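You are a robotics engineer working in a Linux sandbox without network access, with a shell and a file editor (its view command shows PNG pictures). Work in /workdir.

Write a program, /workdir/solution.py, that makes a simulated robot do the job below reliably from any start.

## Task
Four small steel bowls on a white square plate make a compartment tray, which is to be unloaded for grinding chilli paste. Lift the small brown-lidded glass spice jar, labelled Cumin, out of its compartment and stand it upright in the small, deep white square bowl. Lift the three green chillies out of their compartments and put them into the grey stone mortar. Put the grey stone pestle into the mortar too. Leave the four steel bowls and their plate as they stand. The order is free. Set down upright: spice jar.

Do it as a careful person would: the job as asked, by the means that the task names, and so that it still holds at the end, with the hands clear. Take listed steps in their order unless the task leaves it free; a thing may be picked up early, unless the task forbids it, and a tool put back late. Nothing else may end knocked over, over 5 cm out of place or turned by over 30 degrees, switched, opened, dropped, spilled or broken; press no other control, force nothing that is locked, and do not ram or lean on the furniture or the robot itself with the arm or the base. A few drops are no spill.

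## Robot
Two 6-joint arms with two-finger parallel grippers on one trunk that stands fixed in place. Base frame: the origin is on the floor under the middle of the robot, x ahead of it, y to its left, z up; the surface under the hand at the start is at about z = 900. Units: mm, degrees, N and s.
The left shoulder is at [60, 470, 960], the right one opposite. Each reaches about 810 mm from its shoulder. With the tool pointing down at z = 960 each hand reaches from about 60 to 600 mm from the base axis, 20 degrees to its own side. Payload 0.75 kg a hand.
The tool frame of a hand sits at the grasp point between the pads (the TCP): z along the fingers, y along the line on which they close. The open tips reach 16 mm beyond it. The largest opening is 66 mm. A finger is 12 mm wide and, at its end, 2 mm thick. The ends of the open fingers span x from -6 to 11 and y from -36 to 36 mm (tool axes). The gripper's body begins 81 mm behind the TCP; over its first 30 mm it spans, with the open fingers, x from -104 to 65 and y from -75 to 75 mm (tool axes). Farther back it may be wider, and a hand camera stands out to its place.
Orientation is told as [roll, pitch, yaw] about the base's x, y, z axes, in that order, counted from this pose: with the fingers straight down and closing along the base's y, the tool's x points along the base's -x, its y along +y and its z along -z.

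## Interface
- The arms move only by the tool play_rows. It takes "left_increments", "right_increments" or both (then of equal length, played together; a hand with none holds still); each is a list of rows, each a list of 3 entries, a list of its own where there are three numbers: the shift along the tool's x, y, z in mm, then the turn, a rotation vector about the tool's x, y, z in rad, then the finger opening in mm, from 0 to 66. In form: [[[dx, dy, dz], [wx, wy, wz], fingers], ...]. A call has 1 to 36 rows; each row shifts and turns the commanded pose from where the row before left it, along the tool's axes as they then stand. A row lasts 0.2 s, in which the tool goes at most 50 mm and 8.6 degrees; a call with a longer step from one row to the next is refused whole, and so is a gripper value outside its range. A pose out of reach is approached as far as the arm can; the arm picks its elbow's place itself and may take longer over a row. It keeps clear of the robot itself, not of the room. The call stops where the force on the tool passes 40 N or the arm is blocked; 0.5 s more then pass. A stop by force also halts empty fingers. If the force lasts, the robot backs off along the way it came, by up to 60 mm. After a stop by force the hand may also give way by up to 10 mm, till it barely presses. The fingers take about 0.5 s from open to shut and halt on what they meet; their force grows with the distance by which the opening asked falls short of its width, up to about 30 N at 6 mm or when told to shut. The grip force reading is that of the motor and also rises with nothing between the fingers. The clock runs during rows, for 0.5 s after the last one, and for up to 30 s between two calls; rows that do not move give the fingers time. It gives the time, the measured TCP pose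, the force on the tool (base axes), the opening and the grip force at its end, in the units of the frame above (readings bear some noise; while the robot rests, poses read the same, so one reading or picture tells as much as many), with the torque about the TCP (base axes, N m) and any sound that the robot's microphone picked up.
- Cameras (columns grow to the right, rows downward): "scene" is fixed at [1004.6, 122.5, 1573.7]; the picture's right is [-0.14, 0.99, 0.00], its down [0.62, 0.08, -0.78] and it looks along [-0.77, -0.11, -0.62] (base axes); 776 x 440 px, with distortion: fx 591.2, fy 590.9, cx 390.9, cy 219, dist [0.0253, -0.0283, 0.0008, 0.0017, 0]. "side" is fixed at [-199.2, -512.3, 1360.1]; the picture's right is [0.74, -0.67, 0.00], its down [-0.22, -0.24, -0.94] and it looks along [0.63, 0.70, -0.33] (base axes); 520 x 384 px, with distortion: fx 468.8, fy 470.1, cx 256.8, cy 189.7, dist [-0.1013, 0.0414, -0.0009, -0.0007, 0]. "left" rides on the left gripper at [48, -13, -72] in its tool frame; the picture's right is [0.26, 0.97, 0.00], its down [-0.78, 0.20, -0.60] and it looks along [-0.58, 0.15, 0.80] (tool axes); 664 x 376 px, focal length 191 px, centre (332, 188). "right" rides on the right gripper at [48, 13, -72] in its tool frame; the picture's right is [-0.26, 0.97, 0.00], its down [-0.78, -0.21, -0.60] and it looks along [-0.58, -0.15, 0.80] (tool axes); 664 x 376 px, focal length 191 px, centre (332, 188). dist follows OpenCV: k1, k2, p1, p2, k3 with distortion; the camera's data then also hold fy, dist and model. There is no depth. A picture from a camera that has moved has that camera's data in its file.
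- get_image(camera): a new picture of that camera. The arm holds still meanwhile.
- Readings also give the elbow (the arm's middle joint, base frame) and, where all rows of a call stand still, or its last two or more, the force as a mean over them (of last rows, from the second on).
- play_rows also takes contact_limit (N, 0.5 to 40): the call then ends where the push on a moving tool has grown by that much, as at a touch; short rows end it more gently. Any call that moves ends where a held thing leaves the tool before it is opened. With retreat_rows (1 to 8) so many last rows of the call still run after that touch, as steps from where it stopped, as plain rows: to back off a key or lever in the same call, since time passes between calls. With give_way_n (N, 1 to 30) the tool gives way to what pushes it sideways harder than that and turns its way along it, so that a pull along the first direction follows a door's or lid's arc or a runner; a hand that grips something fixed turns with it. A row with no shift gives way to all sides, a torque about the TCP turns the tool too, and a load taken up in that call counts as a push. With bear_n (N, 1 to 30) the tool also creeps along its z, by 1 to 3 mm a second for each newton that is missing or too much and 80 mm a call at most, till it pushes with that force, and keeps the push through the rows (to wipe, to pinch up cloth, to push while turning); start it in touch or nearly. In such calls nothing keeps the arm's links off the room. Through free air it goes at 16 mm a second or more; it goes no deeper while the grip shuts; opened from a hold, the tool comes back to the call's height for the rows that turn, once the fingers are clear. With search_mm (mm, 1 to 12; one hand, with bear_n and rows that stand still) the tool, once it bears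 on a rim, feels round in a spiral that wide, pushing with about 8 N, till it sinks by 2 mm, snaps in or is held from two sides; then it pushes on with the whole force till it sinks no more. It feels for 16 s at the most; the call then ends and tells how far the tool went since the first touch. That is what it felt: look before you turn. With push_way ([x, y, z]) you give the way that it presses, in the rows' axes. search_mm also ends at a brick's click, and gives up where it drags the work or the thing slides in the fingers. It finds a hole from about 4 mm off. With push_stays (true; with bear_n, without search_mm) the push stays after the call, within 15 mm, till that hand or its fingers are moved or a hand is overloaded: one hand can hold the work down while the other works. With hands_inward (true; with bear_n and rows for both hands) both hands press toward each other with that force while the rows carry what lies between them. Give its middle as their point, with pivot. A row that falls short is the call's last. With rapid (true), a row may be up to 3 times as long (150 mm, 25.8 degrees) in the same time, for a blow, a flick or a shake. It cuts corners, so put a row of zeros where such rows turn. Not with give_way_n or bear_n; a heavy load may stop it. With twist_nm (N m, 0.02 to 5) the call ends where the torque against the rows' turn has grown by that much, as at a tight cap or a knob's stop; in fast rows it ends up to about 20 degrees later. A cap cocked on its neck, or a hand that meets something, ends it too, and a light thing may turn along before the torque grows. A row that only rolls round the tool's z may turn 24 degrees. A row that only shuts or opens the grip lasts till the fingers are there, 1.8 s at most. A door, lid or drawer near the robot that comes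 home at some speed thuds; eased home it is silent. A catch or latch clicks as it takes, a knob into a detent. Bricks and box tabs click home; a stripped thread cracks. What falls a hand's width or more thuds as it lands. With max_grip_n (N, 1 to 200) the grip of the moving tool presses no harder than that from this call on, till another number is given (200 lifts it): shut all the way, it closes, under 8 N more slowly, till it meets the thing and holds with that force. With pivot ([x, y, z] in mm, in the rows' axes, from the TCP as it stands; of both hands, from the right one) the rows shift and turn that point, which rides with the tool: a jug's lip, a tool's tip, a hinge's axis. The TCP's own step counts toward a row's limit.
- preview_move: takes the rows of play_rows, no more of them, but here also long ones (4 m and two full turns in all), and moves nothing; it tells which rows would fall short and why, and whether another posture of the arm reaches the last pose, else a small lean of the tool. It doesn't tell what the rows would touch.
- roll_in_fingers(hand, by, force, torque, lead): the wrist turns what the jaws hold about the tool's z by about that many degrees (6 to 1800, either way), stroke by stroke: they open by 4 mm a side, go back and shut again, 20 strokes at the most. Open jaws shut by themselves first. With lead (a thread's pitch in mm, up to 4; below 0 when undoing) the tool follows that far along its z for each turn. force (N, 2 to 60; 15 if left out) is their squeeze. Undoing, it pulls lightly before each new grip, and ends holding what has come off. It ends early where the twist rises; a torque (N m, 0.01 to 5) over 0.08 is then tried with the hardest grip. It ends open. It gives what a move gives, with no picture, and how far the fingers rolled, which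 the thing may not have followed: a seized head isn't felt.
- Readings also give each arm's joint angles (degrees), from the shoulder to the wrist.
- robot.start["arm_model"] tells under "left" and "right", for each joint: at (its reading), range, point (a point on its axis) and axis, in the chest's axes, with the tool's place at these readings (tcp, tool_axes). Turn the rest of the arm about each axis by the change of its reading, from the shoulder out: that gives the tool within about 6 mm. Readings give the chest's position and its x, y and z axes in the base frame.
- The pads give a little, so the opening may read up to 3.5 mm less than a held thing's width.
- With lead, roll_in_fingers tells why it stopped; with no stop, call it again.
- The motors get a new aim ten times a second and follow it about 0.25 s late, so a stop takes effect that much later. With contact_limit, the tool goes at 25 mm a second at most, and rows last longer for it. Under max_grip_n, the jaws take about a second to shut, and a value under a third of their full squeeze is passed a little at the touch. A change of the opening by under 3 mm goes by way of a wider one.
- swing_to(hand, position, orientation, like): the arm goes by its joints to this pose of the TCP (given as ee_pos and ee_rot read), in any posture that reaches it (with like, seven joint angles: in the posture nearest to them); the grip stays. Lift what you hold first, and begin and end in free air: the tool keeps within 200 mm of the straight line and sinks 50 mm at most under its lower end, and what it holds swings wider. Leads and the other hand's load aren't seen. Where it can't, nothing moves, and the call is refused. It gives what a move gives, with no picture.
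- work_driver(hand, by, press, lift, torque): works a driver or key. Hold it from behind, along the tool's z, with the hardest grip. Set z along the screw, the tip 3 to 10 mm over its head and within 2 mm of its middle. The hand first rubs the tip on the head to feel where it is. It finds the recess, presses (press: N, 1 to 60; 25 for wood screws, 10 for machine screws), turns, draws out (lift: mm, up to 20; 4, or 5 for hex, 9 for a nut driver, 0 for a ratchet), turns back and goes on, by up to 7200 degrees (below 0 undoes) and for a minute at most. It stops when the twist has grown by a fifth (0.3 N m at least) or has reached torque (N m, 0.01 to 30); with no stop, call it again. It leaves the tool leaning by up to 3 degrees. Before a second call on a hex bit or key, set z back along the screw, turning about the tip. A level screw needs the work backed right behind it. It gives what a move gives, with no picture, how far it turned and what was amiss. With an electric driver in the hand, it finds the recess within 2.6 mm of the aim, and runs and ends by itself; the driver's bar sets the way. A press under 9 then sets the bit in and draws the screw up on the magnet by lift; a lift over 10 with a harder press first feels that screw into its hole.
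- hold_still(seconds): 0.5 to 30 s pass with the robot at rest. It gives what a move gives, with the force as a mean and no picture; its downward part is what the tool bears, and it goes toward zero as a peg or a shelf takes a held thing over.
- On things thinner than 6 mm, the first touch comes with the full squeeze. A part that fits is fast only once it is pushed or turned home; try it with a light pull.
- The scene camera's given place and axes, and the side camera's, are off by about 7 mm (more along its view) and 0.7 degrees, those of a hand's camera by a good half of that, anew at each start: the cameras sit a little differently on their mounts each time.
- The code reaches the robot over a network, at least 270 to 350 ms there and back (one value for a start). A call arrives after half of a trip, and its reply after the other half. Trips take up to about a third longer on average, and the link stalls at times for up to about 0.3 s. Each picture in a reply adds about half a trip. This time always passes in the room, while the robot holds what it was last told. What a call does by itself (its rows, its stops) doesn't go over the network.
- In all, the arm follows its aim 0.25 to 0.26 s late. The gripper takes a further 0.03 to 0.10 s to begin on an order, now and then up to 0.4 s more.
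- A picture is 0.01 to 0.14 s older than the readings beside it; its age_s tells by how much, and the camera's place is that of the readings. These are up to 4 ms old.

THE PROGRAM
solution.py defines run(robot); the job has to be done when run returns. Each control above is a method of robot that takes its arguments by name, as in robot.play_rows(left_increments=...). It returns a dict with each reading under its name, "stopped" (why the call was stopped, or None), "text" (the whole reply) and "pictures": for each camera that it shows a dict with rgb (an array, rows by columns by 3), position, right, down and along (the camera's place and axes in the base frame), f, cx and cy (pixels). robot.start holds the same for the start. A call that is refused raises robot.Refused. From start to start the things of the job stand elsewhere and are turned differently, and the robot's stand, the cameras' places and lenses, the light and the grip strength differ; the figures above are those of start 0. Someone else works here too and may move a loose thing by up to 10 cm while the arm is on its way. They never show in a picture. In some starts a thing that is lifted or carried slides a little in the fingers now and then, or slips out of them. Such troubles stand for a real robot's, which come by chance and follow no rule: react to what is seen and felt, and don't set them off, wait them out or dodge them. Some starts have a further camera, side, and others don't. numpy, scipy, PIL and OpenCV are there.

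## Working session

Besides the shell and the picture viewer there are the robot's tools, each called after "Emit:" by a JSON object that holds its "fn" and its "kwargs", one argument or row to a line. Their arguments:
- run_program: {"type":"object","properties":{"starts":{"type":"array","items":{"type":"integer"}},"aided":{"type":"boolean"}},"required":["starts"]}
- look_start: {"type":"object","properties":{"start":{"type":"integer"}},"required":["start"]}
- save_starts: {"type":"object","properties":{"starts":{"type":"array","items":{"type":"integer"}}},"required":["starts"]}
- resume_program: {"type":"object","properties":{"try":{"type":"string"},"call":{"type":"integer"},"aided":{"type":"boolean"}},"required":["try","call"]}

Start 0 reads:
clock: 0.0
left_ee_pos: [269.3, 109.2, 1176.3]
left_ee_rot: [0.6, 0.3, 0.0]
left_force: [1.6, -1.3, 1.9]
left_moment: [0.01, -0.03, 0.01]
left_grip_width: 66.4
left_grasp_force: 0.1
left_joint angles: [59.9, 21.3, 0.0, 36.9, 0.0, 122.5, 59.8]
left_elbow: [144.0, 327.4, 1216.0]
right_ee_pos: [261.2, -126.8, 1176.5]
right_ee_rot: [-0.6, 0.3, 0.1]
right_force: [0.7, -0.1, -0.5]
right_moment: [-0.02, 0.03, 0.03]
right_grip_width: 66.3
right_grasp_force: 0.0
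right_joint angles: [59.6, 15.2, 0.0, 46.4, 0.0, 119.0, 59.5]
right_elbow: [125.7, -353.0, 1234.0]
chest position: [-0.1, -0.1, 960.2]
chest axes: [[1.0, -0.0002, 0.0], [0.0002, 1.0, 0.0], [0.0, 0.0, 1.0]]
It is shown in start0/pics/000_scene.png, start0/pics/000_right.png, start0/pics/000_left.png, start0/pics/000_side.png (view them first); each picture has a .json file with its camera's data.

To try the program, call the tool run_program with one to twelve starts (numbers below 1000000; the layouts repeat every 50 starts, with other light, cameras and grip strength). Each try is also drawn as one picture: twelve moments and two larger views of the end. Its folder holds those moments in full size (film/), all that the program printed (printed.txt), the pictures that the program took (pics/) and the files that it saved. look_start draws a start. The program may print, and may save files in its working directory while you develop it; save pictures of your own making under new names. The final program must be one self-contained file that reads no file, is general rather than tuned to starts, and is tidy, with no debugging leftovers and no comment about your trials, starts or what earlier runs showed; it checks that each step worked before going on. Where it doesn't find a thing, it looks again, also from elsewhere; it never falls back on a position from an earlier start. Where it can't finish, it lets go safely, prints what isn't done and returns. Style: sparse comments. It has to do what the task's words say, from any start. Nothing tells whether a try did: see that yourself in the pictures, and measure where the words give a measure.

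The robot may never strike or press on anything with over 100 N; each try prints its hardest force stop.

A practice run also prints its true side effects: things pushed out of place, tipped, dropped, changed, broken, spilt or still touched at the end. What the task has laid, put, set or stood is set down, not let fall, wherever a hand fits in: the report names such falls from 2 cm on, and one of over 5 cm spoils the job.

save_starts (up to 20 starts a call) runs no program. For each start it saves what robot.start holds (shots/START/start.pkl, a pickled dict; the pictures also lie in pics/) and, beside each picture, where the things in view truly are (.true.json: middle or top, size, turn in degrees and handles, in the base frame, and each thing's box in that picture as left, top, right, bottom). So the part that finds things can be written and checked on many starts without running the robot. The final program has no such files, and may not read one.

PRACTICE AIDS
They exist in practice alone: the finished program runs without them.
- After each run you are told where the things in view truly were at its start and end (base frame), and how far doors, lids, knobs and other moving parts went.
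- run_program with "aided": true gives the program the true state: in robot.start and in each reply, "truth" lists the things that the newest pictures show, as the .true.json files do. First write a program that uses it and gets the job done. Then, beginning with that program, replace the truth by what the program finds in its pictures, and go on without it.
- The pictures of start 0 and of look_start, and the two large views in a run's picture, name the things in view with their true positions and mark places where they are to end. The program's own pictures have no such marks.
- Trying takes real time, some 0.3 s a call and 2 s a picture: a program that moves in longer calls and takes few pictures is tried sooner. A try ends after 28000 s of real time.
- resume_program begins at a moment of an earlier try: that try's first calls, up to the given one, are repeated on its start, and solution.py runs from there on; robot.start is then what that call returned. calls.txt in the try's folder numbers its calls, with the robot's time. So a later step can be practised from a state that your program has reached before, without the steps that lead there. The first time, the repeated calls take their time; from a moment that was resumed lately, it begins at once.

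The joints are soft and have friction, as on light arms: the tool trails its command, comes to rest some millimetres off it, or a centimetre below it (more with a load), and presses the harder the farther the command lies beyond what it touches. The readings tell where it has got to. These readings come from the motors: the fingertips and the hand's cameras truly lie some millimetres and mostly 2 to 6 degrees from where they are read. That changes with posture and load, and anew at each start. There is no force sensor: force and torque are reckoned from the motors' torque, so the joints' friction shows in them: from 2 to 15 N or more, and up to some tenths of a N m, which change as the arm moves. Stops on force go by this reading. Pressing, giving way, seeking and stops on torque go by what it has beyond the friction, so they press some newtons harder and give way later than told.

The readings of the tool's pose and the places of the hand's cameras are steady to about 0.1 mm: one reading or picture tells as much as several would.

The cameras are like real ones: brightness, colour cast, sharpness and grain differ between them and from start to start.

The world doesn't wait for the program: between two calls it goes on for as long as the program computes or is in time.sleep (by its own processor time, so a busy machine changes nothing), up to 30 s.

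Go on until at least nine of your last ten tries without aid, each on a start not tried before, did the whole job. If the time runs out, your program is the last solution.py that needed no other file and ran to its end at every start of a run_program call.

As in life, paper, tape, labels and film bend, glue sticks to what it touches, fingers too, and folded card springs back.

```bash
cd /workdir; ls -laR . | head -50; for f in start0/pics/*.json; do echo $f; cat $f; echo; done; nproc; free -g; python3 -c "import sys,cv2,scipy,numpy;print(sys.version,cv2.__version__,scipy.__version__,numpy.__version__)"; pip list 2>/dev/null
```

```text
.:
total 16
drwxr-xr-x  4 agent agent 4096 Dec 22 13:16 .
drwxr-xr-x 22 root  root  4096 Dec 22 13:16 ..
drwxr-xr-x  2 agent agent 4096 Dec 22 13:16 pics
drwxr-xr-x  3 agent agent 4096 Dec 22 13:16 start0

./pics:
total 8
drwxr-xr-x 2 agent agent 4096 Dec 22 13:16 .
drwxr-xr-x 4 agent agent 4096 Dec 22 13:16 ..

./start0:
total 12
drwxr-xr-x 3 agent agent 4096 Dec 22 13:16 .
drwxr-xr-x 4 agent agent 4096 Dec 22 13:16 ..
drwxr-xr-x 2 agent agent 4096 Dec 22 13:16 pics

./start0/pics:
total 1536
drwxr-xr-x 2 agent agent   4096 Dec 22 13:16 .
drwxr-xr-x 3 agent agent   4096 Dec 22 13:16 ..
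-rw-r--r-- 1 agent agent    194 Jan  1  1970 000_left.json
-rw-r--r-- 1 agent agent 377936 Jan  1  1970 000_left.png
-rw-r--r-- 1 agent agent    198 Jan  1  1970 000_right.json
-rw-r--r-- 1 agent agent 387917 Jan  1  1970 000_right.png
-rw-r--r-- 1 agent agent    273 Jan  1  1970 000_scene.json
-rw-r--r-- 1 agent agent 459901 Jan  1  1970 000_scene.png
-rw-r--r-- 1 agent agent    277 Jan  1  1970 000_side.json
-rw-r--r-- 1 agent agent 315096 Jan  1  1970 000_side.png
start0/pics/000_left.json
{"position": [220.7, 95.3, 1249.5], "right": [-0.2554, 0.9667, 0.0123], "down": [0.7789, 0.1982, 0.595], "along": [0.5728, 0.1615, -0.8037], "f": 191.2, "cx": 332.0, "cy": 188.0, "age_s": 0.124}
start0/pics/000_right.json
{"position": [213.3, -113.7, 1248.9], "right": [0.2547, 0.9669, -0.0115], "down": [0.7793, -0.1982, 0.5945], "along": [0.5725, -0.1604, -0.804], "f": 191.2, "cx": 332.0, "cy": 188.0, "age_s": 0.138}
start0/pics/000_scene.json
{"position": [1004.6, 122.5, 1573.7], "right": [-0.135, 0.9908, 0.0], "down": [0.6175, 0.0841, -0.782], "along": [-0.7749, -0.1056, -0.6232], "f": 591.2, "cx": 390.9, "cy": 219.0, "fy": 590.9, "dist": [0.0253, -0.0283, 0.0008, 0.0017, 0], "model": "radial", "age_s": 0.129}
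start0/pics/000_side.json
{"position": [-199.2, -512.3, 1360.1], "right": [0.7405, -0.6721, 0.0], "down": [-0.2211, -0.2436, -0.9443], "along": [0.6347, 0.6993, -0.329], "f": 468.8, "cx": 256.8, "cy": 189.7, "fy": 470.1, "dist": [-0.1013, 0.0414, -0.0009, -0.0007, 0], "model": "radial", "age_s": 0.118}
2
               total        used        free      shared  buff/cache   available
Mem:               3           0           3           0           0           3
Swap:              0           0           0
3.13.15 (main, Aug  5 2026, 12:25:43) [GCC 15.3.0] 4.12.0 1.16.1 2.3.5
```

View /workdir/start0/pics/000_scene.png

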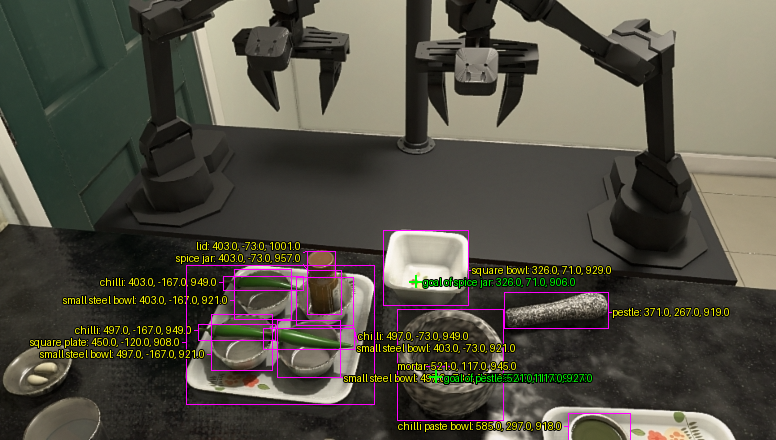

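View /workdir/start0/pics/000_right.png

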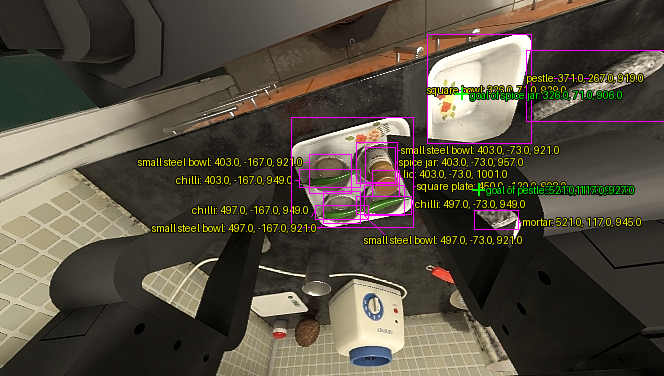

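View /workdir/start0/pics/000_left.png

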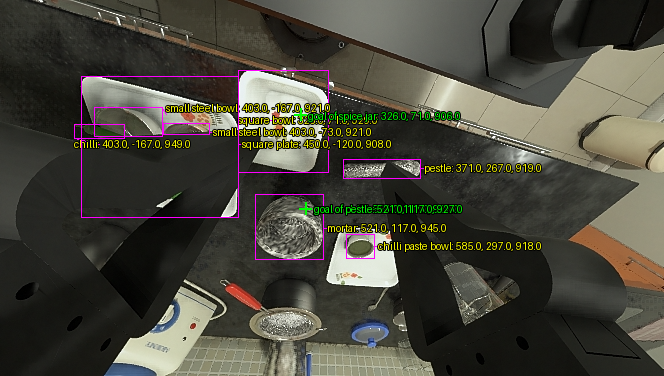

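View /workdir/start0/pics/000_side.png

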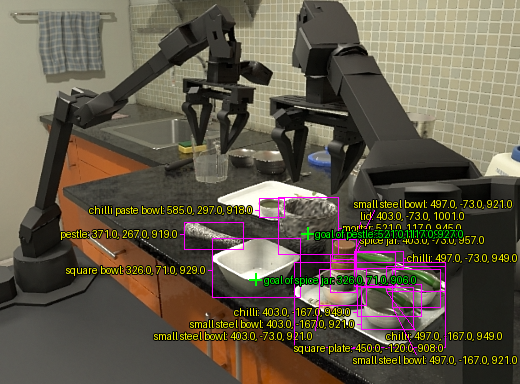

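Emit:
{"fn": "save_starts", "kwargs": {
  "starts": [0,1,2,3,4,5,6,7,8,9,10,11,12,13,14,15,16,17,18,19]
}}

```text
shots/0: start.pkl, pics/000_scene.true.json, pics/000_right.true.json, pics/000_left.true.json, pics/000_side.true.json
shots/1: start.pkl, pics/000_scene.true.json, pics/000_right.true.json, pics/000_left.true.json, pics/000_side.true.json
shots/2: start.pkl, pics/000_scene.true.json, pics/000_right.true.json, pics/000_left.true.json, pics/000_side.true.json
shots/3: start.pkl, pics/000_scene.true.json, pics/000_right.true.json, pics/000_left.true.json, pics/000_side.true.json
shots/4: start.pkl, pics/000_scene.true.json, pics/000_right.true.json, pics/000_left.true.json, pics/000_side.true.json
shots/5: start.pkl, pics/000_scene.true.json, pics/000_right.true.json, pics/000_left.true.json, pics/000_side.true.json
shots/6: start.pkl, pics/000_scene.true.json, pics/000_right.true.json, pics/000_left.true.json, pics/000_side.true.json
shots/7: start.pkl, pics/000_scene.true.json, pics/000_right.true.json, pics/000_left.true.json, pics/000_side.true.json
shots/8: start.pkl, pics/000_scene.true.json, pics/000_right.true.json, pics/000_left.true.json, pics/000_side.true.json
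shots/9: start.pkl, pics/000_scene.true.json, pics/000_right.true.json, pics/000_left.true.json, pics/000_side.true.json
shots/10: start.pkl, pics/000_scene.true.json, pics/000_right.true.json, pics/000_left.true.json, pics/000_side.true.json
shots/11: start.pkl, pics/000_scene.true.json, pics/000_right.true.json, pics/000_left.true.json, pics/000_side.true.json
shots/12: start.pkl, pics/000_scene.true.json, pics/000_right.true.json, pics/000_left.true.json, pics/000_side.true.json
shots/13: start.pkl, pics/000_scene.true.json, pics/000_right.true.json, pics/000_left.true.json, pics/000_side.true.json
shots/14: start.pkl, pics/000_scene.true.json, pics/000_right.true.json, pics/000_left.true.json, pics/000_side.true.json
shots/15: start.pkl, pics/000_scene.true.json, pics/000_right.true.json, pics/000_left.true.json, pics/000_side.true.json
shots/16: start.pkl, pics/000_scene.true.json, pics/000_right.true.json, pics/000_left.true.json, pics/000_side.true.json
shots/17: start.pkl, pics/000_scene.true.json, pics/000_right.true.json, pics/000_left.true.json, pics/000_side.true.json
shots/18: start.pkl, pics/000_scene.true.json, pics/000_right.true.json, pics/000_left.true.json, pics/000_side.true.json
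shots/19: start.pkl, pics/000_scene.true.json, pics/000_right.true.json, pics/000_left.true.json, pics/000_side.true.json
```

```bash
cd /workdir; ls shots/0 shots/0/pics; cat shots/0/pics/000_scene.true.json; echo; cat shots/0/pics/000_left.true.json; echo; python3 -c "
import pickle
d=pickle.load(open('shots/0/start.pkl','rb'))
for k,v in d.items():
    if k=='pictures':
        for c,p in v.items(): print(c,{a:(b if a!='rgb' else (b.shape,b.dtype)) for a,b in p.items()})
    else: print(k,repr(v))
"
```

```text
shots/0:
pics
start.pkl

shots/0/pics:
000_left.json
000_left.png
000_left.true.json
000_right.json
000_right.png
000_right.true.json
000_scene.json
000_scene.png
000_scene.true.json
000_side.json
000_side.png
000_side.true.json
{"time_s": 0.0, "things": [{"name": "spice jar", "centre": [403.0, -73.0, 957.0], "size": [43.0, 43.0, 100.0], "yaw": -90.0, "tilt": 0, "foot_top_z": [907.0, 1007.0], "box": [307, 270, 341, 314]}, {"name": "square bowl", "centre": [326.0, 71.0, 929.0], "size": [135.0, 124.0, 57.0], "yaw": 1.0, "tilt": 0, "foot_top_z": [900.0, 957.0], "box": [383, 230, 468, 305]}, {"name": "chilli", "centre": [403.0, -167.0, 949.0], "size": [123.0, 18.0, 20.0], "yaw": -90.0, "tilt": 0, "foot_top_z": [939.0, 959.0], "box": [223, 276, 303, 290]}, {"name": "mortar", "centre": [521.0, 117.0, 945.0], "size": [130.0, 127.0, 90.0], "yaw": -89.0, "tilt": 0, "foot_top_z": [900.0, 990.0], "box": [397, 309, 503, 420]}, {"name": "chilli", "centre": [497.0, -73.0, 949.0], "size": [124.0, 19.0, 22.0], "yaw": -90.0, "tilt": 1, "foot_top_z": [938.0, 961.0], "box": [263, 328, 354, 349]}, {"name": "chilli", "centre": [497.0, -167.0, 949.0], "size": [123.0, 18.0, 18.0], "yaw": -90.0, "tilt": 1, "foot_top_z": [939.0, 958.0], "box": [198, 324, 275, 340]}, {"name": "pestle",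 "centre": [371.0, 267.0, 919.0], "size": [151.0, 39.0, 39.0], "yaw": 107.0, "tilt": 0, "foot_top_z": [900.0, 939.0], "handles": [[380.0, 238.0, 916.0]], "box": [504, 292, 608, 328]}, {"name": "lid", "centre": [403.0, -73.0, 1001.0], "size": [39.0, 39.0, 18.0], "yaw": -90.0, "tilt": 0, "foot_top_z": [992.0, 1010.0], "box": [307, 251, 335, 277]}, {"name": "small steel bowl", "centre": [403.0, -167.0, 921.0], "size": [80.0, 76.0, 37.0], "yaw": -90.0, "tilt": 0, "foot_top_z": [903.0, 940.0], "box": [234, 269, 291, 319]}, {"name": "small steel bowl", "centre": [403.0, -73.0, 921.0], "size": [80.0, 76.0, 37.0], "yaw": -90.0, "tilt": 0, "foot_top_z": [903.0, 940.0], "box": [296, 277, 353, 325]}, {"name": "square plate", "centre": [450.0, -120.0, 908.0], "size": [227.0, 239.0, 17.0], "yaw": -90.0, "tilt": 0, "foot_top_z": [900.0, 917.0], "box": [186, 265, 374, 404]}, {"name": "small steel bowl", "centre": [497.0, -167.0, 921.0], "size": [80.0, 76.0, 37.0], "yaw": -90.0, "tilt": 0, "foot_top_z": [903.0, 940.0], "box": [211, 314, 272, 370]}, {"name": "small steel bowl", "centre": [497.0, -73.0, 921.0], "size": [80.0, 76.0, 37.0], "yaw": -90.0, "tilt": 0, "foot_top_z": [903.0, 940.0], "box": [277, 320, 340, 377]}, {"name": "chilli paste bowl", "centre": [585.0, 297.0, 918.0], "size": [66.0, 63.0, 31.0], "yaw": -90.0, "tilt": 0, "foot_top_z": [903.0, 934.0], "box": [568, 413, 630, 444]}]}
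{"time_s": 0.0, "things": [{"name": "spice jar", "centre": [403.0, -73.0, 957.0], "size": [43.0, 43.0, 100.0], "yaw": -90.0, "tilt": 0, "foot_top_z": [907.0, 1007.0]}, {"name": "square bowl", "centre": [326.0, 71.0, 929.0], "size": [135.0, 124.0, 57.0], "yaw": 1.0, "tilt": 0, "foot_top_z": [900.0, 957.0], "box": [238, 70, 328, 172]}, {"name": "chilli", "centre": [403.0, -167.0, 949.0], "size": [123.0, 18.0, 20.0], "yaw": -90.0, "tilt": 0, "foot_top_z": [939.0, 959.0], "box": [74, 124, 124, 138]}, {"name": "mortar", "centre": [521.0, 117.0, 945.0], "size": [130.0, 127.0, 90.0], "yaw": -89.0, "tilt": 0, "foot_top_z": [900.0, 990.0], "box": [255, 194, 323, 259]}, {"name": "chilli", "centre": [497.0, -73.0, 949.0], "size": [124.0, 19.0, 22.0], "yaw": -90.0, "tilt": 1, "foot_top_z": [938.0, 961.0]}, {"name": "chilli", "centre": [497.0, -167.0, 949.0], "size": [123.0, 18.0, 18.0], "yaw": -90.0, "tilt": 1, "foot_top_z": [939.0, 958.0]}, {"name": "pestle", "centre": [371.0, 267.0, 919.0], "size": [151.0, 39.0, 39.0], "yaw": 107.0, "tilt": 0, "foot_top_z": [900.0, 939.0], "handles": [[380.0, 238.0, 916.0]], "box": [343, 159, 420, 178]}, {"name": "lid", "centre": [403.0, -73.0, 1001.0], "size": [39.0, 39.0, 18.0], "yaw": -90.0, "tilt": 0, "foot_top_z": [992.0, 1010.0]}, {"name": "small steel bowl", "centre": [403.0, -167.0, 921.0], "size": [80.0, 76.0, 37.0], "yaw": -90.0, "tilt": 0, "foot_top_z": [903.0, 940.0], "box": [94, 107, 162, 136]}, {"name": "small steel bowl", "centre": [403.0, -73.0, 921.0], "size": [80.0, 76.0, 37.0], "yaw": -90.0, "tilt": 0, "foot_top_z": [903.0, 940.0], "box": [163, 123, 209, 134]}, {"name": "square plate", "centre": [450.0, -120.0, 908.0], "size": [227.0, 239.0, 17.0], "yaw": -90.0, "tilt": 0, "foot_top_z": [900.0, 917.0], "box": [81, 76, 238, 217]},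 {"name": "small steel bowl", "centre": [497.0, -167.0, 921.0], "size": [80.0, 76.0, 37.0], "yaw": -90.0, "tilt": 0, "foot_top_z": [903.0, 940.0]}, {"name": "small steel bowl", "centre": [497.0, -73.0, 921.0], "size": [80.0, 76.0, 37.0], "yaw": -90.0, "tilt": 0, "foot_top_z": [903.0, 940.0]}, {"name": "chilli paste bowl", "centre": [585.0, 297.0, 918.0], "size": [66.0, 63.0, 31.0], "yaw": -90.0, "tilt": 0, "foot_top_z": [903.0, 934.0], "box": [346, 234, 374, 258]}]}
stopped None
text 'clock: 0.0\nleft_ee_pos: [269.3, 109.2, 1176.3]\nleft_ee_rot: [0.6, 0.3, 0.0]\nleft_force: [1.6, -1.3, 1.9]\nleft_moment: [0.01, -0.03, 0.01]\nleft_grip_width: 66.4\nleft_grasp_force: 0.1\nleft_joint angles: [59.9, 21.3, 0.0, 36.9, 0.0, 122.5, 59.8]\nleft_elbow: [144.0, 327.4, 1216.0]\nright_ee_pos: [261.2, -126.8, 1176.5]\nright_ee_rot: [-0.6, 0.3, 0.1]\nright_force: [0.7, -0.1, -0.5]\nright_moment: [-0.02, 0.03, 0.03]\nright_grip_width: 66.3\nright_grasp_force: 0.0\nright_joint angles: [59.6, 15.2, 0.0, 46.4, 0.0, 119.0, 59.5]\nright_elbow: [125.7, -353.0, 1234.0]\nchest position: [-0.1, -0.1, 960.2]\nchest axes: [[1.0, -0.0002, 0.0], [0.0002, 1.0, 0.0], [0.0, 0.0, 1.0]]'
clock 0.0
left_ee_pos [269.3, 109.2, 1176.3]
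left_ee_rot [0.6, 0.3, 0.0]
left_force [1.6, -1.3, 1.9]
left_moment [0.01, -0.03, 0.01]
left_grip_width 66.4
left_grasp_force 0.1
left_joint angles [59.9, 21.3, 0.0, 36.9, 0.0, 122.5, 59.8]
left_elbow [144.0, 327.4, 1216.0]
right_ee_pos [261.2, -126.8, 1176.5]
right_ee_rot [-0.6, 0.3, 0.1]
right_force [0.7, -0.1, -0.5]
right_moment [-0.02, 0.03, 0.03]
right_grip_width 66.3
right_grasp_force 0.0
right_joint angles [59.6, 15.2, 0.0, 46.4, 0.0, 119.0, 59.5]
right_elbow [125.7, -353.0, 1234.0]
chest position [-0.1, -0.1, 960.2]
chest axes [[1.0, -0.0002, 0.0], [0.0002, 1.0, 0.0], [0.0, 0.0, 1.0]]
scene {'position': array([1004.6,  122.5, 1573.7]), 'right': array([-0.135 ,  0.9908,  0.    ]), 'down': array([ 0.6175,  0.0841, -0.782 ]), 'along': array([-0.7749, -0.1056, -0.6232]), 'f': 591.2, 'cx': 390.9, 'cy': 219.0, 'fy': 590.9, 'dist': array([ 0.0253, -0.0283,  0.0008,  0.0017,  0.    ]), 'model': 'radial', 'age_s': 0.129, 'rgb': ((440, 776, 3), dtype('uint8'))}
right {'position': array([ 213.3, -113.7, 1248.9]), 'right': array([ 0.2547,  0.9669, -0.0115]), 'down': array([ 0.7793, -0.1982,  0.5945]), 'along': array([ 0.5725, -0.1604, -0.804 ]), 'f': 191.2, 'cx': 332.0, 'cy': 188.0, 'age_s': 0.138, 'rgb': ((376, 664, 3), dtype('uint8'))}
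left {'position': array([ 220.7,   95.3, 1249.5]), 'right': array([-0.2554,  0.9667,  0.0123]), 'down': array([0.7789, 0.1982, 0.595 ]), 'along': array([ 0.5728,  0.1615, -0.8037]), 'f': 191.2, 'cx': 332.0, 'cy': 188.0, 'age_s': 0.124, 'rgb': ((376, 664, 3), dtype('uint8'))}
side {'position': array([-199.2, -512.3, 1360.1]), 'right': array([ 0.7405, -0.6721,  0.    ]), 'down': array([-0.2211, -0.2436, -0.9443]), 'along': array([ 0.6347,  0.6993, -0.329 ]), 'f': 468.8, 'cx': 256.8, 'cy': 189.7, 'fy': 470.1, 'dist': array([-0.1013,  0.0414, -0.0009, -0.0007,  0.    ]), 'model': 'radial', 'age_s': 0.118, 'rgb': ((384, 520, 3), dtype('uint8'))}
arm_model {'left': {'at': [59.92, 21.29, 0.0, 36.93, -0.04, 122.51, 59.84], 'range': [[-175.0, 175.0], [-104.0, 70.0], [0.0, 0.0], [2.0, 178.0], [-175.0, 175.0], [-105.0, 126.0], [-175.0, 175.0]], 'point': [[60.0, 470.0, -48.1], [60.0, 470.0, 0.0], [60.0, 470.0, 0.0], [142.4, 327.7, 257.9], [227.6, 180.6, 363.3], [270.2, 107.1, 415.9], [269.6, 108.3, 311.2]], 'axis': [[0.0, 0.0, -1.0], [0.8653, 0.5012, 0.0], [0.0, 0.0, 0.0], [0.8653, 0.5012, 0.0], [-0.426, 0.7355, -0.5268], [0.8651, 0.5015, 0.0006], [0.0058, -0.0112, 0.9999]], 'slides': [False, False, False, False, False, False, False], 'tcp': [269.1, 109.3, 216.2], 'tool_axes': [[-1.0, 0.0003, 0.005], [0.0003, 0.9999, 0.0112], [-0.005, 0.0112, -0.9999]]}, 'right': {'at': [59.63, 15.23, 0.0, 46.43, -0.02, 119.04, 59.49], 'range': [[-175.0, 175.0], [-104.0, 70.0], [0.0, 0.0], [2.0, 178.0], [-175.0, 175.0], [-105.0, 126.0], [-175.0, 175.0]], 'point': [[60.0, -470.0, -48.0], [60.0, -470.0, 0.0], [60.0, -470.0, 0.0], [128.9, -352.4, 273.8], [217.9, -200.5, 368.8], [262.4, -124.6, 416.2], [261.8, -125.7, 311.5]], 'axis': [[0.0, 0.0, 1.0], [-0.8628, 0.5055, 0.0], [0.0, 0.0, 0.0], [-0.8628,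 0.5055, 0.0], [0.4449, 0.7594, 0.4747], [-0.8627, 0.5057, -0.0003], [-0.0059, -0.0107, -0.9999]], 'slides': [False, False, False, False, False, False, False], 'tcp': [261.3, -126.7, 216.5], 'tool_axes': [[-1.0, -0.0015, 0.0051], [-0.0015, 0.9999, -0.0107], [-0.0051, -0.0107, -0.9999]]}}
```

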